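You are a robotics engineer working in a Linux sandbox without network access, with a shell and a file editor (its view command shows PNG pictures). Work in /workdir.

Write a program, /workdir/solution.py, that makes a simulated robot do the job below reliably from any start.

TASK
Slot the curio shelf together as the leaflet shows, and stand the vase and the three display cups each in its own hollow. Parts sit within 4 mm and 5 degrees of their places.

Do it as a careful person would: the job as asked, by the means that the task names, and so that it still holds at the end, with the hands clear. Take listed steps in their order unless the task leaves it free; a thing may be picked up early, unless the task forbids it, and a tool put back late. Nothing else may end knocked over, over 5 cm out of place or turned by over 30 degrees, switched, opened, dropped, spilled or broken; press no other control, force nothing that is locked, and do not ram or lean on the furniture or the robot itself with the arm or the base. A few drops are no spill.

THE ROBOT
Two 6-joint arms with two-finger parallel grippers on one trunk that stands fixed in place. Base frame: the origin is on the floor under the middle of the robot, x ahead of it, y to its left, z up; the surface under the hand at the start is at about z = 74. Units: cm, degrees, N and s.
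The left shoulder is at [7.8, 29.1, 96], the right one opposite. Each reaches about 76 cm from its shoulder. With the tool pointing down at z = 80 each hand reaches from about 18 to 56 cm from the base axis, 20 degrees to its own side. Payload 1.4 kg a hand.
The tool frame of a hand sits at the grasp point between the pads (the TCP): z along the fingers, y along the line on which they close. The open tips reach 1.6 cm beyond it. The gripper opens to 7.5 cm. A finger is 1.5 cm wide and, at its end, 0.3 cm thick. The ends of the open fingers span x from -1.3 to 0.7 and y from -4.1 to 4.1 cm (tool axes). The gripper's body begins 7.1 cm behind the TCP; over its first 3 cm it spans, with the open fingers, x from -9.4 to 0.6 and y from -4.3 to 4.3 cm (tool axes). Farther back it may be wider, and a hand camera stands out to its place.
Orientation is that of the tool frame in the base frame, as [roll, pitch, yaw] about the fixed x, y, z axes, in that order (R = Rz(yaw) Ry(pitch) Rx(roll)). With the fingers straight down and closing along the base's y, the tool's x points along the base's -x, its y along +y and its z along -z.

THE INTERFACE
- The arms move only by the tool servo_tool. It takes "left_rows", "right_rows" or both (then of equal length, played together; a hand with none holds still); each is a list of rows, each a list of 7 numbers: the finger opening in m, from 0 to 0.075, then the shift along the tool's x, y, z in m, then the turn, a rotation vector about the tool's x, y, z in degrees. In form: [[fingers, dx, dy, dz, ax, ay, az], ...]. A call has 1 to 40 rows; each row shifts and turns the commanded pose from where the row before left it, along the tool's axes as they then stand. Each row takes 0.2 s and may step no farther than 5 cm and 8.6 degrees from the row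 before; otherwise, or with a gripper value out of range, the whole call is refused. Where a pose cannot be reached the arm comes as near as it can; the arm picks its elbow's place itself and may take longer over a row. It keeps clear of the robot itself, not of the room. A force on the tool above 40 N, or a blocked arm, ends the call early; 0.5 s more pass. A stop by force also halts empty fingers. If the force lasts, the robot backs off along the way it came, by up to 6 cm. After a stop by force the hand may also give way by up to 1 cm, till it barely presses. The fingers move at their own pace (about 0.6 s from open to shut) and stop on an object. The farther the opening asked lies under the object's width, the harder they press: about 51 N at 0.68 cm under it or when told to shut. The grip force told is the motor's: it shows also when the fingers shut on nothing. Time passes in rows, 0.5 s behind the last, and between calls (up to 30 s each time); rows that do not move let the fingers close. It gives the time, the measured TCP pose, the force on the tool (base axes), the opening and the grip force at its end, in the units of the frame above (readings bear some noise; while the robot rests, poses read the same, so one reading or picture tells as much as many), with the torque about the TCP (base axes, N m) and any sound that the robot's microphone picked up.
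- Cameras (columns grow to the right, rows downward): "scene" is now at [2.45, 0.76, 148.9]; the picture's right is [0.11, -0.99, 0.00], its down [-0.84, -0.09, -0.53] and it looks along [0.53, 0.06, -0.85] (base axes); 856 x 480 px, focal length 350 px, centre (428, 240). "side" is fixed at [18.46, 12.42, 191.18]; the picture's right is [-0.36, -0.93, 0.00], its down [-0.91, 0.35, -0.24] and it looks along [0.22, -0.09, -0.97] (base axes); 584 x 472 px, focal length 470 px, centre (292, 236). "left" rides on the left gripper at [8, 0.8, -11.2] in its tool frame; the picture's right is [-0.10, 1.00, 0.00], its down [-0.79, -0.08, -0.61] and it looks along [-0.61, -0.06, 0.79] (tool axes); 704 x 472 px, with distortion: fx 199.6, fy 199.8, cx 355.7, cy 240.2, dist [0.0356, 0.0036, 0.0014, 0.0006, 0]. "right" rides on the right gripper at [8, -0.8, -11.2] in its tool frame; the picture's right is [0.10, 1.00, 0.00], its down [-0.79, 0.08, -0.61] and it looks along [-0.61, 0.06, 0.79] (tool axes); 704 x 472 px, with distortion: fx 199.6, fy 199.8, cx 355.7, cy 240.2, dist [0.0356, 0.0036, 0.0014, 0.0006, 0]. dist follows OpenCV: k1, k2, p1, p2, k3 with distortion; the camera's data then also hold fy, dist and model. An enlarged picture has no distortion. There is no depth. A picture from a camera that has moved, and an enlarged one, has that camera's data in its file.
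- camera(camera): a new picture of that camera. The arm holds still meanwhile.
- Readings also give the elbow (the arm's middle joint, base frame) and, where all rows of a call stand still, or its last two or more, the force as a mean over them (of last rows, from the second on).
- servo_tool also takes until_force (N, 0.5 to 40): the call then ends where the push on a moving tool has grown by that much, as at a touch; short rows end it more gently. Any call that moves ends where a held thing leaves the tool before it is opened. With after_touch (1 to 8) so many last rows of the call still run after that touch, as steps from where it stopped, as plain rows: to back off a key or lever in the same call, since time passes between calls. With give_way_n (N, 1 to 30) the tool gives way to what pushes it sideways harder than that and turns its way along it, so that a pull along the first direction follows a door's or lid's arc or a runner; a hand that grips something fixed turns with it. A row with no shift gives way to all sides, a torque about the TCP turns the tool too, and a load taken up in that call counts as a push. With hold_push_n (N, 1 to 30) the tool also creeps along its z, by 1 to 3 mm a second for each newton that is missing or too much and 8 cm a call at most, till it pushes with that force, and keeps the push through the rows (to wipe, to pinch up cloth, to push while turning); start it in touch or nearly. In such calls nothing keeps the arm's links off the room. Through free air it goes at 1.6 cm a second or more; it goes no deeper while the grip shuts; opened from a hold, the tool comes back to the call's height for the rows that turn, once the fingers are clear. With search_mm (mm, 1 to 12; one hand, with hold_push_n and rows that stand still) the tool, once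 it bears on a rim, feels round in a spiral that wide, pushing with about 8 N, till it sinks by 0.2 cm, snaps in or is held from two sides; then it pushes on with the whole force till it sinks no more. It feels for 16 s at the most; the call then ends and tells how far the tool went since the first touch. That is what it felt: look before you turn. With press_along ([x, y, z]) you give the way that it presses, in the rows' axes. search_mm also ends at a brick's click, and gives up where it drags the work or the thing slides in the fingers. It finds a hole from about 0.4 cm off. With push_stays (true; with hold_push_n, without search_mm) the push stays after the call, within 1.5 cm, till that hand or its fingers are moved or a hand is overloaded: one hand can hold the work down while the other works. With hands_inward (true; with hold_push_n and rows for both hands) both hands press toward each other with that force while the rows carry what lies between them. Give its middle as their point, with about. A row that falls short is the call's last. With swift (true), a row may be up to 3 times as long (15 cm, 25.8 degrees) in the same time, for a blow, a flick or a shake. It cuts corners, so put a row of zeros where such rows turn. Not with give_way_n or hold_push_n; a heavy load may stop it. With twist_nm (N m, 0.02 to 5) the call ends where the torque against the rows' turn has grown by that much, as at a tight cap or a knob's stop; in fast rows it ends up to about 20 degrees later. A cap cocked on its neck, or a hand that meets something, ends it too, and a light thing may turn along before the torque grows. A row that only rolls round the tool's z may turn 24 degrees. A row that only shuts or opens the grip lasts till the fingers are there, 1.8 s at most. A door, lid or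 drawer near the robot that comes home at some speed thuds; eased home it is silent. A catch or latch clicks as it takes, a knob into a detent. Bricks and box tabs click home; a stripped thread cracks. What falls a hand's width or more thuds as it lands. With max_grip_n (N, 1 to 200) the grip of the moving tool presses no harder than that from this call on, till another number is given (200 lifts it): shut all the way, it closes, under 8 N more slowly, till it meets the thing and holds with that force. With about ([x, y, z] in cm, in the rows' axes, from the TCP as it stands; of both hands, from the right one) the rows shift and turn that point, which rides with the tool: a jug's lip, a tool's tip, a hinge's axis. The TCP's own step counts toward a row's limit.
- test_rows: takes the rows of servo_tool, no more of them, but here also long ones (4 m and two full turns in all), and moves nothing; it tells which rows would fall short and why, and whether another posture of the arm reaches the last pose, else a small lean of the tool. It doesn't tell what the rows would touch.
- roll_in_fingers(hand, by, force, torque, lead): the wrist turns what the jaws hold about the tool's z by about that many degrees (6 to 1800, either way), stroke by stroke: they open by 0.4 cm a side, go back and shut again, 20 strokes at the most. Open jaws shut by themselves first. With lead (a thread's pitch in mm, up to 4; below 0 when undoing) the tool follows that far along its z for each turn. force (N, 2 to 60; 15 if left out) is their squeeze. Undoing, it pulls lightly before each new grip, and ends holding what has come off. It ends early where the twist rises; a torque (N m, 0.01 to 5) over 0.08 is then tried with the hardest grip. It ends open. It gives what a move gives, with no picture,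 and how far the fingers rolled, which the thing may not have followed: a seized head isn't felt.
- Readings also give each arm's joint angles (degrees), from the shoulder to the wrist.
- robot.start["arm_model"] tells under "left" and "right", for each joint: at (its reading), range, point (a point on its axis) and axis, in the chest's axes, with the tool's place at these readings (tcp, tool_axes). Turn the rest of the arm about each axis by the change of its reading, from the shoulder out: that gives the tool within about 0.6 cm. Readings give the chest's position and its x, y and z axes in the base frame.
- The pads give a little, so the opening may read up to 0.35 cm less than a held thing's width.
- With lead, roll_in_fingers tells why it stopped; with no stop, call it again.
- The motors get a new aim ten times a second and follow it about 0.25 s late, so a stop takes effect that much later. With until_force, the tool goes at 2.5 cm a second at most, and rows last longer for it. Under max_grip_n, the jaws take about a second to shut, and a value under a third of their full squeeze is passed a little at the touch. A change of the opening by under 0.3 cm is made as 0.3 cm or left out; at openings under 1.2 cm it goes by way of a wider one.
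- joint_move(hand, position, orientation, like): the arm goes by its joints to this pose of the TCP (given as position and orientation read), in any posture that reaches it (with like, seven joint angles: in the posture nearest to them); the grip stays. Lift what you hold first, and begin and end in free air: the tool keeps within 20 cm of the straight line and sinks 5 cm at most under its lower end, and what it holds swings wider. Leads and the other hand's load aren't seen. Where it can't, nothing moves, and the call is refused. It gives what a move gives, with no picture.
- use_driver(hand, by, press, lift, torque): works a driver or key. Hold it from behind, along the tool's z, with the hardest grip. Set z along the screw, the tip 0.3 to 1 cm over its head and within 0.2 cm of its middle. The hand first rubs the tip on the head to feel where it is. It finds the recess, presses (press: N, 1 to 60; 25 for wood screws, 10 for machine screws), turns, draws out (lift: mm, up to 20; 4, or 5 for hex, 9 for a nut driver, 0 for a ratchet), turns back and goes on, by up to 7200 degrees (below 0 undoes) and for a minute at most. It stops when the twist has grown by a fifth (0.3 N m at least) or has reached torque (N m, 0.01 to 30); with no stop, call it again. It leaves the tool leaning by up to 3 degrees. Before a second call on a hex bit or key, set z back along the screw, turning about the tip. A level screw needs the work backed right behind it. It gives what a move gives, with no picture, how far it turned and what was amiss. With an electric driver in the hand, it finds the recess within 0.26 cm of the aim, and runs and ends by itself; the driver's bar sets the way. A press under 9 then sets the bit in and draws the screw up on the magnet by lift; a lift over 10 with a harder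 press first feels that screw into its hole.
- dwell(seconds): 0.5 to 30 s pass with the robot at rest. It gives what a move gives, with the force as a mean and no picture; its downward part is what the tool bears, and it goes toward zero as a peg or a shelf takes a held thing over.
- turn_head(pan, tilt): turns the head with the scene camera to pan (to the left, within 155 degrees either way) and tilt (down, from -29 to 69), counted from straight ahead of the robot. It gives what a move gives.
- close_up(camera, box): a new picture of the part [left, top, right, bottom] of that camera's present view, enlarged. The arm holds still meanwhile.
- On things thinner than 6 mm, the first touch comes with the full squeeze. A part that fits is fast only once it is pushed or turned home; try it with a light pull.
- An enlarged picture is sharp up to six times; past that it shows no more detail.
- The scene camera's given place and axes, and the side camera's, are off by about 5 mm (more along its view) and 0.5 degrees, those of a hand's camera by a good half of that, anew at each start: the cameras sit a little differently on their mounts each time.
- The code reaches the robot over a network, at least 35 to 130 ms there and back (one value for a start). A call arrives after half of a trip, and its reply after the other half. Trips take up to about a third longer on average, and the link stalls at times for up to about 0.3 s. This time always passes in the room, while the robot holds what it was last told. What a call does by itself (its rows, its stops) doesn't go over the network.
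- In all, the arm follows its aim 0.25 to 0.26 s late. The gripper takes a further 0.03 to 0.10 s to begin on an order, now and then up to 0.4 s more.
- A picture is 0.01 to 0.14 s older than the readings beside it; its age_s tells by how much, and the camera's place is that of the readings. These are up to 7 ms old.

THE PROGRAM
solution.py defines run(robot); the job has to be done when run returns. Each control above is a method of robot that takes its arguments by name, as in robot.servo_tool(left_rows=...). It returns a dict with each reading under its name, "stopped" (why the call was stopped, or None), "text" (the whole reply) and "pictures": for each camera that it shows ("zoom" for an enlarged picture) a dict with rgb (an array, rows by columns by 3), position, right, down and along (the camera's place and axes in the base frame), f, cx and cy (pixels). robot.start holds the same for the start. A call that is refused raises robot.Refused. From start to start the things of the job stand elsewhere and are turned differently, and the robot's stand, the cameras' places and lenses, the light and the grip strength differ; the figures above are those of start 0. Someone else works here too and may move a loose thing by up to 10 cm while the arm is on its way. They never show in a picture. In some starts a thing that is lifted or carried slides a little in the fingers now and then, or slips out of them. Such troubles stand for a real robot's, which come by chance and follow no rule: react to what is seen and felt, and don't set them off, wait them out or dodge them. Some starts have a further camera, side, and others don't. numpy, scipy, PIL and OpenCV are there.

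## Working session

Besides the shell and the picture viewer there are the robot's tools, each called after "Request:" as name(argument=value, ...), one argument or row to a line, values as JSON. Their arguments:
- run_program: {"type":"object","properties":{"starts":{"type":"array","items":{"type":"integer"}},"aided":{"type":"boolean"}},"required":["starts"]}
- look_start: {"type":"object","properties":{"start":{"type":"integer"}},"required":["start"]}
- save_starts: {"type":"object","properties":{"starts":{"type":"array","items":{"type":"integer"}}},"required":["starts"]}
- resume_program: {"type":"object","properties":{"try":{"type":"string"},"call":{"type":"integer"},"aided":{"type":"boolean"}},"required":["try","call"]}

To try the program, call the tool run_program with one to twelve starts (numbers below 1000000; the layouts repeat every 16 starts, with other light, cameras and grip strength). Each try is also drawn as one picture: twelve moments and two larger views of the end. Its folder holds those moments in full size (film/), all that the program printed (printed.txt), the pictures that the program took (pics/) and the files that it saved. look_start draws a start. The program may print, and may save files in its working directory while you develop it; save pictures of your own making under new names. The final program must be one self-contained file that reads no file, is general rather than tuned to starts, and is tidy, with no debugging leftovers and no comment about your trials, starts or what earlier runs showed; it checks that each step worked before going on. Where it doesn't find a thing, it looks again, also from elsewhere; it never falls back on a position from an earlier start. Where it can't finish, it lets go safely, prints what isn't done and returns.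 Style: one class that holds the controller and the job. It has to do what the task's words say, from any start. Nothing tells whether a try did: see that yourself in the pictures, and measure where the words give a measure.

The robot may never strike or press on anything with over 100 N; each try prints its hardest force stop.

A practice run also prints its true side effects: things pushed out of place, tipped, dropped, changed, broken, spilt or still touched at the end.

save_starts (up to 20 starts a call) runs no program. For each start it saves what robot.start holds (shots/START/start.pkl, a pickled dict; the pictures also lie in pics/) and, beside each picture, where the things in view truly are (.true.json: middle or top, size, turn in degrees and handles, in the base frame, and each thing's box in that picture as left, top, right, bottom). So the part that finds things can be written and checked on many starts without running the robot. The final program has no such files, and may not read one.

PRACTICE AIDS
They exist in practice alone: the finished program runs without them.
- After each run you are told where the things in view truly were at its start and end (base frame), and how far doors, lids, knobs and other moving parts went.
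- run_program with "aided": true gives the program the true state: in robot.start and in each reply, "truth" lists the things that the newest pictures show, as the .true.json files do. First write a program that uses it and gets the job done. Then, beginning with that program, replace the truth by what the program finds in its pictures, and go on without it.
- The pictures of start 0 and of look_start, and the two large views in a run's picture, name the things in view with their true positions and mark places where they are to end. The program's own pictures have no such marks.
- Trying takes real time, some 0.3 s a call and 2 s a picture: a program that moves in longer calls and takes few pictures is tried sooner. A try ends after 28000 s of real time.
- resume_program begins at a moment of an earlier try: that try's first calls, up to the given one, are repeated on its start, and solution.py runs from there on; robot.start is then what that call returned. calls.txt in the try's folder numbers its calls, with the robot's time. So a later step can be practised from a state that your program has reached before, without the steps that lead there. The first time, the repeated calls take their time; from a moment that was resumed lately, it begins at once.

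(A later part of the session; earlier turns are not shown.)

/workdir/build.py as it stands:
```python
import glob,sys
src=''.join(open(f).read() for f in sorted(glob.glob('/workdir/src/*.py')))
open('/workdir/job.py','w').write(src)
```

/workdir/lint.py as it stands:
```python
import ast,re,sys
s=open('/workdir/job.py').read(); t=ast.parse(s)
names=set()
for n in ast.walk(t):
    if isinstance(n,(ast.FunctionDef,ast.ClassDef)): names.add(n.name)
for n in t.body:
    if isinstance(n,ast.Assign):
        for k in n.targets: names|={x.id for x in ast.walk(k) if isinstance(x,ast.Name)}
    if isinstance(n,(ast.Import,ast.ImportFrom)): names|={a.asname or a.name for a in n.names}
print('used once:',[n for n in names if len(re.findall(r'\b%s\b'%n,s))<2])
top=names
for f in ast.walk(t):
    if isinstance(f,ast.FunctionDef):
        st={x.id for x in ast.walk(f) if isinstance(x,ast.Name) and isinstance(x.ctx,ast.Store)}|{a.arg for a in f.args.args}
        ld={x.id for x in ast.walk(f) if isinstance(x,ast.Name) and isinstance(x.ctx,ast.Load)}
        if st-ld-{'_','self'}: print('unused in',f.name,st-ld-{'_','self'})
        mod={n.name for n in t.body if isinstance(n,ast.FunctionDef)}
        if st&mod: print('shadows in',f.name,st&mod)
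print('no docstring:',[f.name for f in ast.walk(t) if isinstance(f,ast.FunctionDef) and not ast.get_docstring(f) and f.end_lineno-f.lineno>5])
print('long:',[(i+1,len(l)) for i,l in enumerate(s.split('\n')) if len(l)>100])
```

Request:
run_program(
  starts=[255,252,254],
  aided=true,
)

```text
start 255: the program ran to its end; ended at 288 s after 141 calls; force stops 0; side effects: none; picture: runs/047_start255/film.png
truly, at the start (base frame, cm): shelf plinth middle [51.5, 7.6, 75.3], turned -79.0 degrees; short upright middle [43.7, -14.4, 79.0], turned -91.0 degrees; short upright middle [43.5, -20.4, 79.0], turned -91.0 degrees; short upright middle [43.4, -26.4, 79.0], turned -91.0 degrees; short upright middle [53.3, -14.6, 79.0], turned -91.0 degrees; short upright middle [53.1, -20.6, 79.0], turned -91.0 degrees; tall upright middle [53.0, -26.6, 82.6], turned -91.0 degrees; medium shelf board middle [33.4, 31.8, 74.6], turned 177.0 degrees; display cup middle [57.5, 30.3, 75.5], turned 22.0 degrees; long shelf board middle [36.5, 2.8, 74.6], turned -86.0 degrees; display cup middle [40.9, 46.3, 75.5], turned -6.0 degrees; short shelf board middle [28.2, -15.7, 74.6], turned 89.0 degrees; display cup middle [28.3, 43.0, 75.5], turned -160.0 degrees; bud vase middle [54.9, 40.4, 78.8], turned 80.0 degrees; drip pan middle [41.5, -41.5, 75.1], turned 0.0 degrees; notched bearer middle [41.5, -52.2, 75.0], turned 0.0 degrees
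truly, at the end (base frame, cm): shelf plinth middle [51.5, 7.6, 75.3], turned -79.0 degrees; short upright middle [48.8, 20.9, 79.6], turned -79.0 degrees; short upright middle [43.5, -20.4, 79.0], turned -91.0 degrees; short upright middle [43.4, -26.4, 79.0], turned -91.0 degrees; short upright middle [51.6, 7.2, 79.6], turned -79.0 degrees; short upright middle [53.1, -20.6, 79.0], turned -91.0 degrees; tall upright middle [53.0, -26.6, 82.6], turned -91.0 degrees; medium shelf board middle [50.2, 14.1, 83.2], turned -79.0 degrees; display cup middle [57.5, 30.3, 75.5], turned 22.0 degrees; long shelf board middle [36.5, 2.8, 74.6], turned -86.0 degrees; display cup middle [40.9, 46.3, 75.5], turned -6.0 degrees; short shelf board middle [28.2, -15.7, 74.6], turned 89.0 degrees; display cup middle [28.3, 43.0, 75.5], turned -160.0 degrees; bud vase middle [54.9, 40.4, 78.8], turned 80.0 degrees
Not in place: tall upright, blue cup, vase, short upright, long board, yellow cup, short upright, short upright, short board, red cup
[141 287s] END real 299s forced False

start 252: the program ran to its end; ended at 379 s after 195 calls; force stops 1, the hardest at 40 N; side effects: none; picture: runs/047_start252/film.png
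truly, at the start (base frame, cm): shelf plinth middle [49.4, 7.3, 75.3], turned 93.0 degrees; short upright middle [39.8, -17.5, 79.0], turned -74.0 degrees; short upright middle [41.4, -23.3, 79.0], turned -74.0 degrees; short upright middle [43.1, -29.0, 79.0], turned -74.0 degrees; short upright middle [49.1, -14.9, 79.0], turned -74.0 degrees; short upright middle [50.7, -20.7, 79.0], turned -74.0 degrees; tall upright middle [52.3, -26.5, 82.6], turned -74.0 degrees; medium shelf board middle [22.3, 10.0, 74.6], turned -106.0 degrees; display cup middle [42.0, 29.8, 75.5], turned -32.0 degrees; long shelf board middle [36.0, 3.5, 74.6], turned -91.0 degrees; display cup middle [29.8, 41.4, 75.5], turned -80.0 degrees; short shelf board middle [20.1, -9.2, 74.6], turned -103.0 degrees; display cup middle [48.2, 44.0, 75.5], turned -143.0 degrees; bud vase middle [51.3, 34.1, 78.8], turned 152.0 degrees; drip pan middle [36.5, -46.5, 75.1], turned 0.0 degrees; notched bearer middle [36.5, -57.2, 75.0], turned 0.0 degrees
truly, at the end (base frame, cm): shelf plinth middle [49.4, 7.3, 75.3], turned 93.0 degrees; short upright middle [39.8, -17.5, 79.0], turned -74.0 degrees; short upright middle [41.4, -23.3, 79.0], turned -74.0 degrees; short upright middle [49.4, 7.8, 79.6], turned -87.0 degrees; short upright middle [50.2, -6.2, 79.6], turned -87.0 degrees; short upright middle [50.7, -20.7, 79.0], turned -74.0 degrees; tall upright middle [52.3, -26.5, 82.6], turned -74.0 degrees; medium shelf board middle [49.8, 0.9, 83.2], turned 93.0 degrees; display cup middle [42.0, 29.8, 75.5], turned -32.0 degrees; long shelf board middle [36.0, 3.5, 74.6], turned -91.0 degrees; display cup middle [29.8, 41.4, 75.5], turned -80.0 degrees; short shelf board middle [20.1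, -9.2, 74.6], turned -103.0 degrees; display cup middle [48.2, 44.0, 75.5], turned -143.0 degrees; bud vase middle [51.3, 34.1, 78.8], turned 152.0 degrees
Not in place: tall upright, blue cup, vase, short upright, long board, yellow cup, short upright, short upright, short board, red cup
[195 378s] END real 389s forced True

start 254: the program ran to its end; ended at 376 s after 190 calls; force stops 0; side effects: none; picture: runs/047_start254/film.png
truly, at the start (base frame, cm): shelf plinth middle [50.2, 11.7, 75.3], turned 104.0 degrees; short upright middle [47.8, -10.8, 79.0], turned -96.0 degrees; short upright middle [47.2, -16.8, 79.0], turned -96.0 degrees; short upright middle [46.6, -22.7, 79.0], turned -96.0 degrees; short upright middle [57.3, -11.7, 79.0], turned -96.0 degrees; short upright middle [56.7, -17.7, 79.0], turned -96.0 degrees; tall upright middle [56.2, -23.7, 82.6], turned -96.0 degrees; medium shelf board middle [26.0, 24.9, 74.6], turned -89.0 degrees; display cup middle [25.9, 54.2, 75.5], turned -167.0 degrees; long shelf board middle [48.5, 38.5, 74.6], turned -162.0 degrees; display cup middle [40.3, 50.7, 75.5], turned 106.0 degrees; short shelf board middle [32.7, -1.0, 74.6], turned 57.0 degrees; display cup middle [56.3, 52.3, 75.5], turned 93.0 degrees; bud vase middle [31.0, 40.8, 78.8], turned 22.0 degrees; drip pan middle [41.5, -36.5, 75.1], turned 0.0 degrees; notched bearer middle [41.5, -47.2, 75.0], turned 0.0 degrees
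truly, at the end (base frame, cm): shelf plinth middle [50.2, 11.7, 75.3], turned 104.0 degrees; short upright middle [50.1, 12.2, 79.6], turned -76.0 degrees; short upright middle [53.4, -1.4, 79.6], turned -76.0 degrees; short upright middle [46.6, -22.7, 79.0], turned -96.0 degrees; short upright middle [57.3, -11.7, 79.0], turned -96.0 degrees; short upright middle [56.7, -17.7, 79.0], turned -96.0 degrees; tall upright middle [56.2, -23.7, 82.6], turned -96.0 degrees; medium shelf board middle [51.8, 5.4, 83.2], turned 104.0 degrees; display cup middle [25.9, 54.2, 75.5], turned -167.0 degrees; long shelf board middle [48.5, 38.5, 74.6], turned -162.0 degrees; display cup middle [40.3, 50.7, 75.5], turned 106.0 degrees; short shelf board middle [32.7, -1.0, 74.6], turned 57.0 degrees; display cup middle [56.3, 52.3, 75.5], turned 93.0 degrees; bud vase middle [31.0, 40.8, 78.8], turned 22.0 degrees
Not in place: tall upright, blue cup, vase, short upright, long board, yellow cup, short upright, short upright, short board, red cup
[190 376s] END real 389s forced True
```

```bash
cd /workdir && cp solution_v5.py solution.py; for s in 255 252 254; do echo == $s; grep -v " look \| miss \|watch" runs/047_start$s/log.txt | cut -c1-170 | sed -n '/medium/,$p' | head -44; done
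```

```text
== 255
[84 171s] TAKE right medium board w 1.35 at [8.32 1.2  1.33] q [ 71.  69.  55.  12.  78. -13.]
[91 192s]   short by -0.00 shallow True slipped False
[92 194s]   width 1.25 60.6
[96 200s] HANDOVER medium board [31.61  6.9  99.18] cost 5.0
[98 207s] TAKE left medium board w 5.8 at [-4.59  0.    1.43] q [ 25. -27. 129.  33.  82.  66.]
[107 223s]   short by -0.26 shallow True slipped False
[108 225s]   width 5.69 60.2
[112 237s] PLACE left medium board on plinth
[125 259s]   press 3 in
[135 275s]   placed real 288s robot 237s
[141 287s] SURVEY 1s missing [] built 3 strays {} off {}
Not in place: tall upright, blue cup, vase, short upright, long board, yellow cup, short upright, short upright, short board, red cup
[141 287s] END real 299s forced False
== 252
[89 179s] TAKE left medium board w 5.8 at [-2.32  0.    1.38] q [ 25.  21. 147.  14.  74. 100.]
[97 202s]   short by -0.41 shallow True slipped True
[98 204s]   width 5.74 54.2
[100 208s] PLACE left medium board on None
[114 234s]   placed real 248s robot 195s
[119 241s] SURVEY 1s missing [] built 2 strays {} off {}
[119 241s] TAKE left medium board w 5.8 at [ 1.   -0.    1.31] q [-10.  22. 139.  19.  54. -85.]
[125 258s]   short by -0.33 shallow True slipped True
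[126 260s]   width 5.71 54.4
Setback: test trouble.
[134 272s] SURVEY 1s missing [] built 2 strays {} off {}
[134 272s] PLACE left medium board on None
   !! call 144 ['stopped in row 1 (left hand): the force on the tool passed its limit at 40 N (the readings are from after the stop); the commanded pose is now the measur
[148 295s]   placed real 305s robot 245s
[153 301s] SURVEY 1s missing [] built 2 strays {} off {}
[153 301s] TAKE left medium board w 5.8 at [ 3.   -0.    1.31] q [ 22.  17. 149.   3.  57. -64.]
[159 318s]   short by -0.22 shallow True slipped True
[160 320s]   width 5.71 54.8
[162 323s] PLACE left medium board on plinth
[179 351s]   press 3 in
[189 368s]   placed real 380s robot 310s
[195 378s] SURVEY 1s missing [] built 3 strays {} off {}
Not in place: tall upright, blue cup, vase, short upright, long board, yellow cup, short upright, short upright, short board, red cup
[195 378s] END real 389s forced True
== 254
[88 176s] TAKE left medium board w 5.8 at [-0.51  0.    1.33] q [ 13.   9. 152.  15.  76. -77.]
   ** call 91 medium shelf board at [25.4 18.5 74.6] -88.0 nearest known [26.  24.9 74.6]
[96 202s]   short by -0.14 shallow True slipped True
[97 204s]   width 5.73 54.8
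[99 207s] PLACE left medium board on None
[112 231s]   placed real 250s robot 195s
[117 239s] SURVEY 1s missing [] built 2 strays {} off {}
[117 239s] TAKE left medium board w 5.8 at [-3.   -0.    1.31] q [ 42.  28. 127.  22. 125.  86.]
[123 255s]   short by -0.26 shallow True slipped True
[124 258s]   width 5.7 54.8
Setback: test trouble.
[132 269s] SURVEY 1s missing [] built 2 strays {} off {}
[132 269s] PLACE left medium board on None
[145 293s]   placed real 308s robot 246s
[150 300s] SURVEY 1s missing [] built 2 strays {} off {}
[150 300s] TAKE left medium board w 5.8 at [ 1.   -0.    1.31] q [ 17.  21. 139.  18.  55. -89.]
[158 322s]   short by -0.36 shallow True slipped True
[159 324s]   width 5.7 54.4
[161 327s] PLACE left medium board on plinth
[174 348s]   press 3 in
[184 365s]   placed real 381s robot 309s
[190 376s] SURVEY 1s missing [] built 3 strays {} off {}
Not in place: tall upright, blue cup, vase, short upright, long board, yellow cup, short upright, short upright, short board, red cup
[190 376s] END real 389s forced True
```

```bash
cd /workdir && grep -n -A14 "\[134 272s\] PLACE" runs/047_start252/log.txt | cut -c1-420; grep -l "passed its limit" runs/0[23]*/log.txt | head -20; grep -h "passed its limit" runs/03[0-9]*/log.txt | cut -c1-90 | head; sed -n 138,147p runs/047_start252/calls.txt
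```

```text
78:[134 272s] PLACE left medium board on None
79-[137 281s]   look l medium board ag 0.88/0.88 hand [ 0.05 -0.15 -0.1 ] 0.6° part [ 0.1  -0.14  0.08] 0.4° err [-0.18 -0.   -0.03] yaw 0.2
80-        miss 0.76 above [2.11 1.83] lean 1.2  at [-0.71  0.21]
81-[140 286s]   look l medium board ag 0.89/0.89 hand [0.02 0.01 0.  ] 0.1° part [ 0.    0.01 -0.01] 0.1° err [-0.13 -0.01 -0.01] yaw -0.5
82-        miss 0.14 above [0.6  0.59] lean 0.1  at [-0.11  0.05]
83-[143 289s]   look l medium board ag 0.90/0.89 hand [-0.01 -0.   -0.04] 0.1° part [-0.   -0.01  0.  ] 0.4° err [-0.27  0.04 -0.01] yaw -0.5
84-        miss 0.17 above [-0.   -0.02] lean 0.1  at [-0.15  0.02]
85-   !! call 144 ['stopped in row 1 (left hand): the force on the tool passed its limit at 40 N (the readings are from after the stop); the commanded pose is now the measured one'] [26.3, 18.7, 0.0, 148.0, -0.6, 56.2, -58.5] [-0.8, -10.8, 0.0, 72.7, 50.6, 89.6, -0.5]
86-[148 295s]   look l medium board ag 0.90/0.88 hand [-0.01 -0.03  0.08] 0.1° part [-0.15  0.   -0.  ] 0.2° err [-0.29 -0.05  0.  ] yaw -0.5
87-        miss 0.17 above [ 0. -0.] lean 0.0  at [-0.15  0.  ]
88-[148 295s]   placed real 305s robot 245s
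89-[153 301s] SURVEY 1s missing [] built 2 strays {} off {}
90-[153 301s] TAKE left medium board w 5.8 at [ 3.   -0.    1.31] q [ 22.  17. 149.   3.  57. -64.]
91-[155 310s]   look l medium board ag 0.78/0.82 hand [ 0.02 -0.01  0.01] 0.3° part [-0.02 -0.02  0.  ] 0.1°
92-[157 314s]   look l medium board ag 0.80/0.82 hand [ 0.1   0.01 -0.01] 0.2° part [ 0. -0.  0.] 0.0°
runs/020_start11/log.txt
runs/023_start67/log.txt
runs/024_start67/log.txt
runs/035_start136/log.txt
   !! call 680 ['stopped in row 1 (right hand): the force on the tool passed its limit at 
138 285.6 s servo_tool
139 285.7 s close_up
140 285.8 s close_up
141 288.8 s servo_tool
142 288.9 s close_up
143 288.9 s close_up
144 290.2 s servo_tool
145 291.2 s servo_tool
146 294.6 s servo_tool
147 294.6 s close_up
```

```bash
cd /workdir && python build.py && python lint.py && cp job.py solution.py && cp job.py solution_v6.py && rm -rf src_v15 && cp -r src src_v15 && diff solution_v5.py solution_v6.py
```

```text
used once: ['__init__']
no docstring: ['__init__', 'cost']
long: []
534c534,535
<     `beyond` each point. A positive tilt lowers the side of the hand that has the camera."""
---
>     `beyond` each point; those that only get up to it, so as to clear the table, are shallow.
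>     A positive tilt lowers the side of the hand that has the camera."""
540,541c541,542
<         found.append(SimpleNamespace(pose=pose, width=width, opening=opening, cost=(
<             cost + ((tilt - 12) / 50) ** 2 + (point[0] / 9) ** 2)))
---
>         found.append(SimpleNamespace(pose=pose, width=width, opening=opening, shallow=not beyond,
>                                      cost=cost + ((tilt - 12) / 50) ** 2 + (point[0] / 9) ** 2))
803a805,806
> # A shallow grip is taken so much deeper in free air, and again by a hand that has lost one.
> DEEPER = 0.4
1353,1354c1356,1357
<         the way in which each joint last turned; its grip; the poses at which it had setbacks;
<         and what the pictures have told of its biases."""
---
>         the way in which each joint last turned; its grip, and whether it has lost a shallow one;
>         the poses at which it had setbacks; and what the pictures have told of its biases."""
1358c1361,1362
<                                snags=[], bias=np.zeros(len(BIAS_DOUBT)), doubt=BIAS_DOUBT.copy())
---
>                                slipped=False, snags=[], bias=np.zeros(len(BIAS_DOUBT)),
>                                doubt=BIAS_DOUBT.copy())
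1936a1941
>         deeper = DEEPER * grip.shallow * (arm.slipped + (self.parent[name] in SIDES))
1938c1943
<             self.glide(side, -miss[2] * self.pose(side)[:3, 2])
---
>             self.glide(side, (deeper - miss[2]) * self.pose(side)[:3, 2])
1940c1945
<             if miss[2] > -0.3:
---
>             if miss[2] > deeper - 0.3:
2157c2162
<     def do_step(self, step):
---
>     def do_step(self, step, afresh):
2159c2164
<         hand, or that this one would block, is first put aside."""
---
>         hand, or that this one would block, is first put aside; to begin afresh, this one too."""
2176c2181,2182
<             if np.isinf(plan.cost) or (move == 0 and plan.cost > DETOUR_COST):
---
>             detour = plan.cost > DETOUR_COST or afresh and name in held
>             if np.isinf(plan.cost) or move == 0 and detour:
2199a2206
>             arm.slipped |= not arm.opening and arm.grip.shallow
2215c2222
<                 self.do_step(steps[0])
---
>                 self.do_step(steps[0], afresh=tries[steps[0]] % 4 == 0)
```

Request:
run_program(
  starts=[264,265,266,267,268,269,270,271,272,273,274,275],
)

```text
start 264: the program ran to its end; ended at 1382 s after 632 calls; force stops 0; side effects: none; picture: runs/048_start264/film.png
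truly, at the start (base frame, cm): shelf plinth middle [55.1, 14.4, 75.3], turned -99.0 degrees; short upright middle [34.8, -11.9, 79.0], turned -76.0 degrees; short upright middle [36.3, -17.7, 79.0], turned -76.0 degrees; short upright middle [37.8, -23.5, 79.0], turned -76.0 degrees; short upright middle [44.1, -9.5, 79.0], turned -76.0 degrees; short upright middle [45.6, -15.3, 79.0], turned -76.0 degrees; tall upright middle [47.1, -21.1, 82.6], turned -76.0 degrees; medium shelf board middle [32.0, 27.6, 74.6], turned 83.0 degrees; display cup middle [33.7, 51.8, 75.5], turned 29.0 degrees; long shelf board middle [41.3, 21.6, 74.6], turned -92.0 degrees; display cup middle [57.1, 41.8, 75.5], turned 175.0 degrees; short shelf board middle [33.0, 9.0, 74.6], turned -92.0 degrees; display cup middle [60.6, 54.3, 75.5], turned 47.0 degrees; bud vase middle [41.9, 51.0, 78.8], turned -19.0 degrees; notched bearer middle [46.5, -47.2, 75.0], turned 0.0 degrees; drip pan middle [46.5, -36.5, 75.1], turned 0.0 degrees
truly, at the end (base frame, cm): shelf plinth middle [55.1, 14.4, 75.3], turned -99.0 degrees; short upright middle [55.0, 13.9, 79.6], turned -99.0 degrees; short upright middle [53.8, 5.8, 94.0], turned -99.0 degrees; short upright middle [55.4, 15.7, 94.0], turned -99.0 degrees; short upright middle [57.2, 27.8, 79.6], turned -99.0 degrees; short upright middle [56.0, 19.9, 86.8], turned -100.0 degrees; tall upright middle [52.9, 1.1, 83.2], turned -99.0 degrees; medium shelf board middle [56.2, 20.9, 83.2], turned -99.0 degrees; display cup middle [56.7, 24.1, 85.0], turned -68.0 degrees; long shelf board middle [54.5, 10.5, 90.4], turned -99.0 degrees; display cup middle [54.6, 10.7, 92.2], turned 134.0 degrees; short shelf board middle [54.6,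 10.7, 97.6], turned -99.0 degrees; display cup middle [54.5, 10.7, 99.4], turned -50.0 degrees; bud vase middle [54.0, 7.5, 81.0], turned -123.0 degrees

start 265: the program ran to its end; ended at 1620 s after 733 calls; force stops 0; side effects: none; picture: runs/048_start265/film.png
truly, at the start (base frame, cm): shelf plinth middle [62.6, 2.3, 75.3], turned -87.0 degrees; short upright middle [38.5, -26.4, 79.0], turned -93.0 degrees; short upright middle [38.1, -32.4, 79.0], turned -93.0 degrees; short upright middle [37.8, -38.4, 79.0], turned -93.0 degrees; short upright middle [48.0, -26.9, 79.0], turned -93.0 degrees; short upright middle [47.7, -32.9, 79.0], turned -93.0 degrees; tall upright middle [47.4, -38.9, 82.6], turned -93.0 degrees; medium shelf board middle [39.6, 10.1, 74.6], turned -90.0 degrees; display cup middle [61.1, 29.0, 75.5], turned -64.0 degrees; long shelf board middle [49.5, -2.4, 74.6], turned -78.0 degrees; display cup middle [69.0, 23.7, 75.5], turned 85.0 degrees; short shelf board middle [37.2, -12.1, 74.6], turned -79.0 degrees; display cup middle [72.2, 32.2, 75.5], turned 121.0 degrees; bud vase middle [45.6, 31.3, 78.8], turned -1.0 degrees; slotted block middle [42.9, -32.7, 75.0], turned -93.0 degrees
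truly, at the end (base frame, cm): shelf plinth middle [62.6, 2.3, 75.3], turned -87.0 degrees; short upright middle [61.9, 15.8, 79.6], turned -87.0 degrees; short upright middle [62.2, 7.9, 86.8], turned -87.0 degrees; short upright middle [63.0, -6.4, 94.0], turned -87.0 degrees; short upright middle [62.6, 1.9, 79.6], turned -87.0 degrees; short upright middle [62.5, 3.6, 94.0], turned -87.0 degrees; tall upright middle [63.3, -11.1, 83.2], turned -87.0 degrees; medium shelf board middle [62.2, 8.9, 83.2], turned -87.0 degrees; display cup middle [62.2, 12.2, 85.0], turned -109.0 degrees; long shelf board middle [62.8, -1.6, 90.4], turned -87.0 degrees; display cup middle [62.8, -1.5, 92.2], turned 97.0 degrees; short shelf board middle [62.7, -1.5, 97.6], turned 93.0 degrees; display cup middle [62.6, -1.5, 99.4], turned 14.0 degrees; bud vase middle [63.0, -4.7, 81.0], turned -94.0 degrees
Setback: the vase isn't where it was.

start 266: the program ran to its end; ended at 1136 s after 549 calls; force stops 0; side effects: none; picture: runs/048_start266/film.png
truly, at the start (base frame, cm): shelf plinth middle [55.0, 6.0, 75.3], turned -79.0 degrees; short upright middle [44.8, -20.4, 79.0], turned -78.0 degrees; short upright middle [46.1, -26.3, 79.0], turned -78.0 degrees; short upright middle [47.3, -32.2, 79.0], turned -78.0 degrees; short upright middle [54.2, -18.4, 79.0], turned -78.0 degrees; short upright middle [55.4, -24.3, 79.0], turned -78.0 degrees; tall upright middle [56.7, -30.2, 82.6], turned -78.0 degrees; medium shelf board middle [32.0, 20.5, 74.6], turned -85.0 degrees; display cup middle [41.8, 28.9, 75.5], turned -66.0 degrees; long shelf board middle [40.8, 4.6, 74.6], turned -92.0 degrees; display cup middle [69.9, 27.7, 75.5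], turned -15.0 degrees; short shelf board middle [31.7, -13.5, 74.6], turned -89.0 degrees; display cup middle [50.6, 28.9, 75.5], turned -50.0 degrees; bud vase middle [64.8, 40.2, 78.8], turned 72.0 degrees; drip pan middle [46.5, -46.5, 75.1], turned 0.0 degrees; notched bearer middle [46.5, -57.2, 75.0], turned 0.0 degrees
truly, at the end (base frame, cm): shelf plinth middle [55.0, 6.0, 75.3], turned -79.0 degrees; short upright middle [52.5, 19.3, 79.6], turned -79.0 degrees; short upright middle [54.7, 7.2, 94.0], turned -80.0 degrees; short upright middle [53.9, 11.4, 86.8], turned -79.0 degrees; short upright middle [55.0, 5.5, 79.6], turned -80.0 degrees; short upright middle [56.5, -2.7, 94.0], turned -79.0 degrees; tall upright middle [57.4, -7.3, 83.2], turned -79.0 degrees; medium shelf board middle [53.7, 12.4, 83.2], turned -79.0 degrees; display cup middle [53.1, 15.6, 85.0], turned -143.0 degrees; long shelf board middle [55.7, 2.1, 90.4], turned -79.0 degrees; display cup middle [55.7, 2.2, 92.2], turned -13.0 degrees; short shelf board middle [55.6, 2.2, 97.6], turned -80.0 degrees; display cup middle [55.7, 2.2, 99.4], turned -59.0 degrees; bud vase middle [56.3, -0.8, 81.0], turned 32.0 degrees
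Setback: the red cup isn't where it was.

start 267: the program ran to its end; ended at 1311 s after 625 calls; force stops 0; side effects: none; picture: runs/048_start267/film.png
truly, at the start (base frame, cm): shelf plinth middle [53.0, 14.0, 75.3], turned -90.0 degrees; short upright middle [53.1, -11.1, 79.0], turned -94.0 degrees; short upright middle [52.6, -17.1, 79.0], turned -94.0 degrees; short upright middle [52.2, -23.1, 79.0], turned -94.0 degrees; short upright middle [62.7, -11.9, 79.0], turned -94.0 degrees; short upright middle [62.2, -17.8, 79.0], turned -94.0 degrees; tall upright middle [61.8, -23.8, 82.6], turned -94.0 degrees; medium shelf board middle [33.0, 17.1, 74.6], turned -101.0 degrees; display cup middle [42.2, 24.3, 75.5], turned -83.0 degrees; long shelf board middle [64.0, 12.0, 74.6], turned 90.0 degrees; display cup middle [35.7, 51.8, 75.5], turned -35.0 degrees; short shelf board middle [32.8, -5.3, 74.6], turned -76.0 degrees; display cup middle [48.4, 39.4, 75.5], turned 125.0 degrees; bud vase middle [62.4, 43.3, 78.8], turned 124.0 degrees; notched bearer middle [46.5, -47.2, 75.0], turned 0.0 degrees; notched bearer middle [46.5, -51.5, 75.0], turned 0.0 degrees
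truly, at the end (base frame, cm): shelf plinth middle [53.0, 14.0, 75.3], turned -90.0 degrees; short upright middle [53.0, 27.5, 79.6], turned -90.0 degrees; short upright middle [53.0, 13.5, 79.6], turned -90.0 degrees; short upright middle [53.0, 15.2, 94.0], turned -90.0 degrees; short upright middle [53.0, 19.5, 86.8], turned -90.0 degrees; short upright middle [53.0, 5.2, 94.0], turned -90.0 degrees; tall upright middle [53.0, 0.5, 83.2], turned -90.0 degrees; medium shelf board middle [52.9, 20.5, 83.2], turned -90.0 degrees; display cup middle [52.9, 23.7, 85.0], turned -91.0 degrees; long shelf board middle [53.0, 10.0, 90.4], turned -90.0 degrees; display cup middle [53.1, 10.1, 92.2], turned -125.0 degrees; short shelf board middle [53.0, 10.2, 97.6], turned -90.0 degrees; display cup middle [52.9, 10.2, 99.4], turned 120.0 degrees; bud vase middle [53.0, 7.0, 81.0], turned 94.0 degrees

start 268: the program ran to its end; ended at 1278 s after 596 calls; force stops 0; side effects: none; picture: runs/048_start268/film.png
truly, at the start (base frame, cm): shelf plinth middle [49.4, 7.3, 75.3], turned 93.0 degrees; short upright middle [39.8, -17.5, 79.0], turned -74.0 degrees; short upright middle [41.4, -23.3, 79.0], turned -74.0 degrees; short upright middle [43.1, -29.0, 79.0], turned -74.0 degrees; short upright middle [49.1, -14.9, 79.0], turned -74.0 degrees; short upright middle [50.7, -20.7, 79.0], turned -74.0 degrees; tall upright middle [52.3, -26.5, 82.6], turned -74.0 degrees; medium shelf board middle [22.3, 10.0, 74.6], turned -106.0 degrees; display cup middle [42.0, 29.8, 75.5], turned -32.0 degrees; long shelf board middle [36.0, 3.5, 74.6], turned -91.0 degrees; display cup middle [29.8, 41.4, 75.5], turned -80.0 degrees; short shelf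 board middle [20.1, -9.2, 74.6], turned -103.0 degrees; display cup middle [48.2, 44.0, 75.5], turned -143.0 degrees; bud vase middle [51.3, 34.1, 78.8], turned 152.0 degrees; drip pan middle [36.5, -46.5, 75.1], turned 0.0 degrees; notched bearer middle [36.5, -57.2, 75.0], turned 0.0 degrees
truly, at the end (base frame, cm): shelf plinth middle [49.4, 7.3, 75.3], turned 93.0 degrees; short upright middle [48.9, 16.1, 94.0], turned -87.0 degrees; short upright middle [49.7, 1.8, 86.8], turned -87.0 degrees; short upright middle [49.4, 7.8, 79.6], turned -86.0 degrees; short upright middle [50.2, -6.2, 79.6], turned -87.0 degrees; short upright middle [49.5, 6.1, 94.0], turned -87.0 degrees; tall upright middle [48.6, 20.8, 83.2], turned -87.0 degrees; medium shelf board middle [49.8, 0.8, 83.2], turned 93.0 degrees; display cup middle [50.0, -2.5, 85.0], turned -22.0 degrees; long shelf board middle [49.2, 11.3, 90.4], turned 93.0 degrees; display cup middle [49.3, 11.2, 92.2], turned 170.0 degrees; short shelf board middle [49.2, 11.1, 97.6], turned -87.0 degrees; display cup middle [49.2, 11.1, 99.4], turned 129.0 degrees; bud vase middle [49.0, 14.3, 81.0], turned 143.0 degrees

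start 269: the program ran to its end; ended at 1346 s after 644 calls; force stops 0; side effects: none; picture: runs/048_start269/film.png
truly, at the start (base frame, cm): shelf plinth middle [59.8, 11.2, 75.3], turned -91.0 degrees; short upright middle [42.1, -12.1, 79.0], turned -84.0 degrees; short upright middle [42.7, -18.1, 79.0], turned -84.0 degrees; short upright middle [43.4, -24.0, 79.0], turned -84.0 degrees; short upright middle [51.6, -11.1, 79.0], turned -84.0 degrees; short upright middle [52.3, -17.1, 79.0], turned -84.0 degrees; tall upright middle [52.9, -23.0, 82.6], turned -84.0 degrees; medium shelf board middle [35.8, 25.6, 74.6], turned -94.0 degrees; display cup middle [49.8, 28.2, 75.5], turned -87.0 degrees; long shelf board middle [47.1, 11.4, 74.6], turned -94.0 degrees; display cup middle [63.9, 47.4, 75.5], turned 11.0 degrees; short shelf board middle [37.3, 6.6, 74.6], turned -100.0 degrees; display cup middle [62.9, 36.6, 75.5], turned -169.0 degrees; bud vase middle [48.1, 48.1, 78.8], turned -41.0 degrees; notched bearer middle [51.5, -47.2, 75.0], turned 0.0 degrees; notched bearer middle [51.5, -51.5, 75.0], turned 0.0 degrees
truly, at the end (base frame, cm): shelf plinth middle [59.8, 11.2, 75.3], turned -91.0 degrees; short upright middle [60.0, 24.7, 79.6], turned -91.0 degrees; short upright middle [59.9, 16.7, 86.8], turned -91.0 degrees; short upright middle [59.9, 12.4, 94.0], turned -90.0 degrees; short upright middle [59.8, 10.7, 79.6], turned -91.0 degrees; short upright middle [59.8, 2.4, 94.0], turned -90.0 degrees; tall upright middle [59.7, -2.3, 83.2], turned -91.0 degrees; medium shelf board middle [59.8, 17.7, 83.2], turned -91.0 degrees; display cup middle [59.9, 21.0, 85.0], turned -122.0 degrees; long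 shelf board middle [59.8, 7.2, 90.4], turned -91.0 degrees; display cup middle [59.9, 7.3, 92.2], turned -20.0 degrees; short shelf board middle [59.8, 7.4, 97.6], turned -90.0 degrees; display cup middle [59.8, 7.3, 99.4], turned -176.0 degrees; bud vase middle [59.7, 4.3, 81.0], turned -132.0 degrees
Setback: the blue cup isn't where it was.

start 270: the program ran to its end; ended at 1416 s after 682 calls; force stops 0; side effects: none; picture: runs/048_start270/film.png
truly, at the start (base frame, cm): shelf plinth middle [50.2, 11.7, 75.3], turned 104.0 degrees; short upright middle [47.8, -10.8, 79.0], turned -96.0 degrees; short upright middle [47.2, -16.8, 79.0], turned -96.0 degrees; short upright middle [46.6, -22.7, 79.0], turned -96.0 degrees; short upright middle [57.3, -11.7, 79.0], turned -96.0 degrees; short upright middle [56.7, -17.7, 79.0], turned -96.0 degrees; tall upright middle [56.2, -23.7, 82.6], turned -96.0 degrees; medium shelf board middle [26.0, 24.9, 74.6], turned -89.0 degrees; display cup middle [25.9, 54.2, 75.5], turned -167.0 degrees; long shelf board middle [48.5, 38.5, 74.6], turned -162.0 degrees; display cup middle [40.3, 50.7, 75.5], turned 106.0 degrees; short shelf board middle [32.7, -1.0, 74.6], turned 57.0 degrees; display cup middle [56.3, 52.3, 75.5], turned 93.0 degrees; bud vase middle [31.0, 40.8, 78.8], turned 22.0 degrees; drip pan middle [41.5, -36.5, 75.1], turned 0.0 degrees; notched bearer middle [41.5, -47.2, 75.0], turned 0.0 degrees
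truly, at the end (base frame, cm): shelf plinth middle [50.2, 11.7, 75.3], turned 104.0 degrees; short upright middle [53.4, -1.4, 79.6], turned -76.0 degrees; short upright middle [51.5, 6.4, 86.8], turned -76.0 degrees; short upright middle [48.1, 20.3, 94.0], turned -76.0 degrees; short upright middle [50.1, 12.2, 79.6], turned -76.0 degrees; short upright middle [50.4, 10.6, 94.0], turned -76.0 degrees; tall upright middle [47.0, 24.8, 83.2], turned -77.0 degrees; medium shelf board middle [51.7, 5.4, 83.2], turned 104.0 degrees; display cup middle [52.6, 2.1, 85.0], turned 81.0 degrees; long shelf board middle [49.2, 15.6, 90.4], turned 104.0 degrees; display cup middle [49.3, 15.4, 92.2], turned -3.0 degrees; short shelf board middle [49.2, 15.4, 97.6], turned -76.0 degrees; display cup middle [49.2, 15.4, 99.4], turned 16.0 degrees; bud vase middle [48.5, 18.5, 81.0], turned -16.0 degrees

start 271: the program ran to its end; ended at 1127 s after 555 calls; force stops 0; side effects: none; picture: runs/048_start271/film.png
truly, at the start (base frame, cm): shelf plinth middle [51.5, 7.6, 75.3], turned -79.0 degrees; short upright middle [43.7, -14.4, 79.0], turned -91.0 degrees; short upright middle [43.5, -20.4, 79.0], turned -91.0 degrees; short upright middle [43.4, -26.4, 79.0], turned -91.0 degrees; short upright middle [53.3, -14.6, 79.0], turned -91.0 degrees; short upright middle [53.1, -20.6, 79.0], turned -91.0 degrees; tall upright middle [53.0, -26.6, 82.6], turned -91.0 degrees; medium shelf board middle [33.4, 31.8, 74.6], turned 177.0 degrees; display cup middle [57.5, 30.3, 75.5], turned 22.0 degrees; long shelf board middle [36.5, 2.8, 74.6], turned -86.0 degrees; display cup middle [40.9, 46.3, 75.5], turned -6.0 degrees; short shelf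 board middle [28.2, -15.7, 74.6], turned 89.0 degrees; display cup middle [28.3, 43.0, 75.5], turned -160.0 degrees; bud vase middle [54.9, 40.4, 78.8], turned 80.0 degrees; drip pan middle [41.5, -41.5, 75.1], turned 0.0 degrees; notched bearer middle [41.5, -52.2, 75.0], turned 0.0 degrees
truly, at the end (base frame, cm): shelf plinth middle [51.5, 7.6, 75.3], turned -79.0 degrees; short upright middle [48.8, 20.9, 79.6], turned -79.0 degrees; short upright middle [50.4, 13.0, 86.8], turned -79.0 degrees; short upright middle [53.2, -1.0, 94.0], turned -79.0 degrees; short upright middle [51.6, 7.1, 79.6], turned -79.0 degrees; short upright middle [51.2, 8.8, 94.0], turned -79.0 degrees; tall upright middle [54.1, -5.6, 83.2], turned -79.0 degrees; medium shelf board middle [50.2, 14.0, 83.2], turned -79.0 degrees; display cup middle [49.6, 17.2, 85.0], turned 21.0 degrees; long shelf board middle [52.3, 3.7, 90.4], turned -79.0 degrees; display cup middle [52.3, 3.8, 92.2], turned -107.0 degrees; short shelf board middle [52.3, 3.8, 97.6], turned 101.0 degrees; display cup middle [52.2, 3.9, 99.4], turned 101.0 degrees; bud vase middle [52.9, 0.6, 81.0], turned 20.0 degrees

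start 272: the program ran to its end; ended at 1290 s after 614 calls; force stops 0; side effects: none; picture: runs/048_start272/film.png
truly, at the start (base frame, cm): shelf plinth middle [55.1, 16.6, 75.3], turned -93.0 degrees; short upright middle [44.3, -11.9, 79.0], turned -84.0 degrees; short upright middle [44.9, -17.8, 79.0], turned -84.0 degrees; short upright middle [45.5, -23.8, 79.0], turned -84.0 degrees; short upright middle [53.9, -10.9, 79.0], turned -84.0 degrees; short upright middle [54.5, -16.9, 79.0], turned -84.0 degrees; tall upright middle [55.1, -22.8, 82.6], turned -84.0 degrees; medium shelf board middle [31.5, 29.3, 74.6], turned -85.0 degrees; display cup middle [50.7, 42.1, 75.5], turned 132.0 degrees; long shelf board middle [41.9, 14.9, 74.6], turned -97.0 degrees; display cup middle [66.2, 53.4, 75.5], turned 97.0 degrees; short shelf board middle [32.9, -7.0, 74.6], turned -66.0 degrees; display cup middle [40.0, 46.5, 75.5], turned 42.0 degrees; bud vase middle [64.1, 42.1, 78.8], turned 5.0 degrees; notched bearer middle [46.5, -47.2, 75.0], turned 0.0 degrees; drip pan middle [46.5, -36.5, 75.1], turned 0.0 degrees
truly, at the end (base frame, cm): shelf plinth middle [55.1, 16.6, 75.3], turned -93.0 degrees; short upright middle [55.7, 30.0, 79.6], turned -92.0 degrees; short upright middle [55.3, 22.0, 86.8], turned -93.0 degrees; short upright middle [55.1, 17.7, 94.0], turned -93.0 degrees; short upright middle [55.1, 16.0, 79.6], turned -93.0 degrees; short upright middle [54.6, 7.7, 94.0], turned -93.0 degrees; tall upright middle [54.4, 3.1, 83.2], turned -93.0 degrees; medium shelf board middle [55.4, 23.0, 83.2], turned -92.0 degrees; display cup middle [55.5, 26.3, 85.0], turned 98.0 degrees; long shelf board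 middle [54.8, 12.5, 90.4], turned -93.0 degrees; display cup middle [54.8, 12.8, 92.2], turned 58.0 degrees; short shelf board middle [54.9, 12.7, 97.6], turned -93.0 degrees; display cup middle [54.9, 12.7, 99.4], turned -53.0 degrees; bud vase middle [54.8, 9.5, 81.0], turned -31.0 degrees
Setback: the left arm stopped: stopped in row 10 (left hand): the held thing left the tool; the commanded pose is now the measured one.

start 273: the program ran to its end; ended at 1350 s after 643 calls; force stops 0; side effects: none; picture: runs/048_start273/film.png
truly, at the start (base frame, cm): shelf plinth middle [56.6, 3.7, 75.3], turned -99.0 degrees; short upright middle [35.7, -18.7, 79.0], turned -91.0 degrees; short upright middle [35.6, -24.7, 79.0], turned -91.0 degrees; short upright middle [35.6, -30.7, 79.0], turned -91.0 degrees; short upright middle [45.3, -18.8, 79.0], turned -91.0 degrees; short upright middle [45.2, -24.8, 79.0], turned -91.0 degrees; tall upright middle [45.2, -30.8, 82.6], turned -91.0 degrees; medium shelf board middle [31.1, 14.6, 74.6], turned -93.0 degrees; display cup middle [31.3, 37.8, 75.5], turned 71.0 degrees; long shelf board middle [40.7, 6.9, 74.6], turned -92.0 degrees; display cup middle [41.1, 35.1, 75.5], turned 78.0 degrees; short shelf board middle [32.5, -6.6, 74.6], turned -89.0 degrees; display cup middle [59.4, 34.4, 75.5], turned -121.0 degrees; bud vase middle [49.6, 30.0, 78.8], turned 106.0 degrees; slotted block middle [40.4, -24.8, 75.0], turned -91.0 degrees; drip pan middle [46.5, -46.5, 75.1], turned 0.0 degrees
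truly, at the end (base frame, cm): shelf plinth middle [56.6, 3.7, 75.3], turned -99.0 degrees; short upright middle [55.0, -5.0, 94.0], turned -99.0 degrees; short upright middle [56.6, 4.9, 94.0], turned -99.0 degrees; short upright middle [57.4, 9.1, 86.8], turned -99.0 degrees; short upright middle [58.7, 17.0, 79.6], turned -99.0 degrees; short upright middle [56.4, 3.2, 79.6], turned -99.0 degrees; tall upright middle [54.4, -9.6, 83.2], turned -99.0 degrees; medium shelf board middle [57.5, 10.1, 83.2], turned -99.0 degrees; display cup middle [58.1, 13.3, 85.0], turned -32.0 degrees; long shelf board middle [55.8, -0.3, 90.4], turned -99.0 degrees; display cup middle [55.9, -0.1, 92.2], turned -23.0 degrees; short shelf board middle [55.8, -0.1, 97.6], turned 81.0 degrees; display cup middle [55.7, -0.1, 99.4], turned 156.0 degrees; bud vase middle [55.5, -3.2, 81.0], turned 107.0 degrees

start 274: the program ran to its end; ended at 1153 s after 574 calls; force stops 0; side effects: none; picture: runs/048_start274/film.png
truly, at the start (base frame, cm): shelf plinth middle [56.1, 6.8, 75.3], turned -81.0 degrees; short upright middle [41.9, -15.8, 79.0], turned -91.0 degrees; short upright middle [41.8, -21.8, 79.0], turned -91.0 degrees; short upright middle [41.6, -27.8, 79.0], turned -91.0 degrees; short upright middle [51.5, -16.0, 79.0], turned -91.0 degrees; short upright middle [51.4, -22.0, 79.0], turned -91.0 degrees; tall upright middle [51.2, -28.0, 82.6], turned -91.0 degrees; medium shelf board middle [29.2, 16.7, 74.6], turned -89.0 degrees; display cup middle [36.3, 38.1, 75.5], turned -69.0 degrees; long shelf board middle [41.6, 12.4, 74.6], turned -85.0 degrees; display cup middle [69.0, 32.7, 75.5], turned 167.0 degrees; short shelf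 board middle [31.2, -10.5, 74.6], turned -102.0 degrees; display cup middle [65.3, 43.3, 75.5], turned -31.0 degrees; bud vase middle [46.7, 33.2, 78.8], turned 48.0 degrees; drip pan middle [46.5, -41.5, 75.1], turned 0.0 degrees; notched bearer middle [46.5, -52.2, 75.0], turned 0.0 degrees
truly, at the end (base frame, cm): shelf plinth middle [56.1, 6.8, 75.3], turned -81.0 degrees; short upright middle [54.0, 20.2, 79.6], turned -81.0 degrees; short upright middle [55.2, 12.3, 86.8], turned -81.0 degrees; short upright middle [57.4, -1.9, 94.0], turned -81.0 degrees; short upright middle [56.1, 6.4, 79.6], turned -81.0 degrees; short upright middle [55.9, 8.0, 94.0], turned -81.0 degrees; tall upright middle [58.1, -6.5, 83.2], turned -81.0 degrees; medium shelf board middle [55.1, 13.3, 83.2], turned -81.0 degrees; display cup middle [54.5, 16.6, 85.0], turned -50.0 degrees; long shelf board middle [56.7, 2.9, 90.4], turned -81.0 degrees; display cup middle [56.7, 3.0, 92.2], turned 141.0 degrees; short shelf board middle [56.6, 3.1, 97.6], turned -81.0 degrees; display cup middle [56.6, 3.1, 99.4], turned -74.0 degrees; bud vase middle [57.3, -0.1, 81.0], turned -34.0 degrees

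start 275: the program ran to its end; ended at 1249 s after 608 calls; force stops 0; side effects: none; picture: runs/048_start275/film.png
truly, at the start (base frame, cm): shelf plinth middle [52.2, 2.6, 75.3], turned -88.0 degrees; short upright middle [41.3, -19.8, 79.0], turned -100.0 degrees; short upright middle [40.3, -25.7, 79.0], turned -100.0 degrees; short upright middle [39.3, -31.6, 79.0], turned -100.0 degrees; short upright middle [50.8, -21.4, 79.0], turned -100.0 degrees; short upright middle [49.8, -27.3, 79.0], turned -100.0 degrees; tall upright middle [48.8, -33.2, 82.6], turned -100.0 degrees; medium shelf board middle [25.7, 19.0, 74.6], turned -98.0 degrees; display cup middle [53.7, 26.5, 75.5], turned -76.0 degrees; long shelf board middle [36.3, 5.8, 74.6], turned -100.0 degrees; display cup middle [50.9, 42.6, 75.5], turned 112.0 degrees; short shelf board middle [24.9, -7.8, 74.6], turned -96.0 degrees; display cup middle [30.4, 34.4, 75.5], turned 47.0 degrees; bud vase middle [70.8, 38.8, 78.8], turned 83.0 degrees; slotted block middle [45.0, -26.5, 75.0], turned -100.0 degrees; drip pan middle [41.5, -46.5, 75.1], turned 0.0 degrees
truly, at the end (base frame, cm): shelf plinth middle [52.2, 2.6, 75.3], turned -88.0 degrees; short upright middle [51.8, 16.1, 79.6], turned -88.0 degrees; short upright middle [52.2, 3.8, 94.0], turned -89.0 degrees; short upright middle [52.5, -6.2, 94.0], turned -89.0 degrees; short upright middle [52.2, 2.1, 79.6], turned -88.0 degrees; short upright middle [52.1, 8.1, 86.8], turned -88.0 degrees; tall upright middle [52.7, -10.9, 83.2], turned -88.0 degrees; medium shelf board middle [52.0, 9.1, 83.2], turned -88.0 degrees; display cup middle [51.9, 12.4, 85.0], turned -78.0 degrees; long shelf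 board middle [52.4, -1.4, 90.4], turned -88.0 degrees; display cup middle [52.5, -1.2, 92.2], turned 20.0 degrees; short shelf board middle [52.4, -1.2, 97.6], turned 92.0 degrees; display cup middle [52.3, -1.1, 99.4], turned -56.0 degrees; bud vase middle [52.4, -4.4, 81.0], turned 33.0 degrees
Setback: the vase isn't where it was.
```

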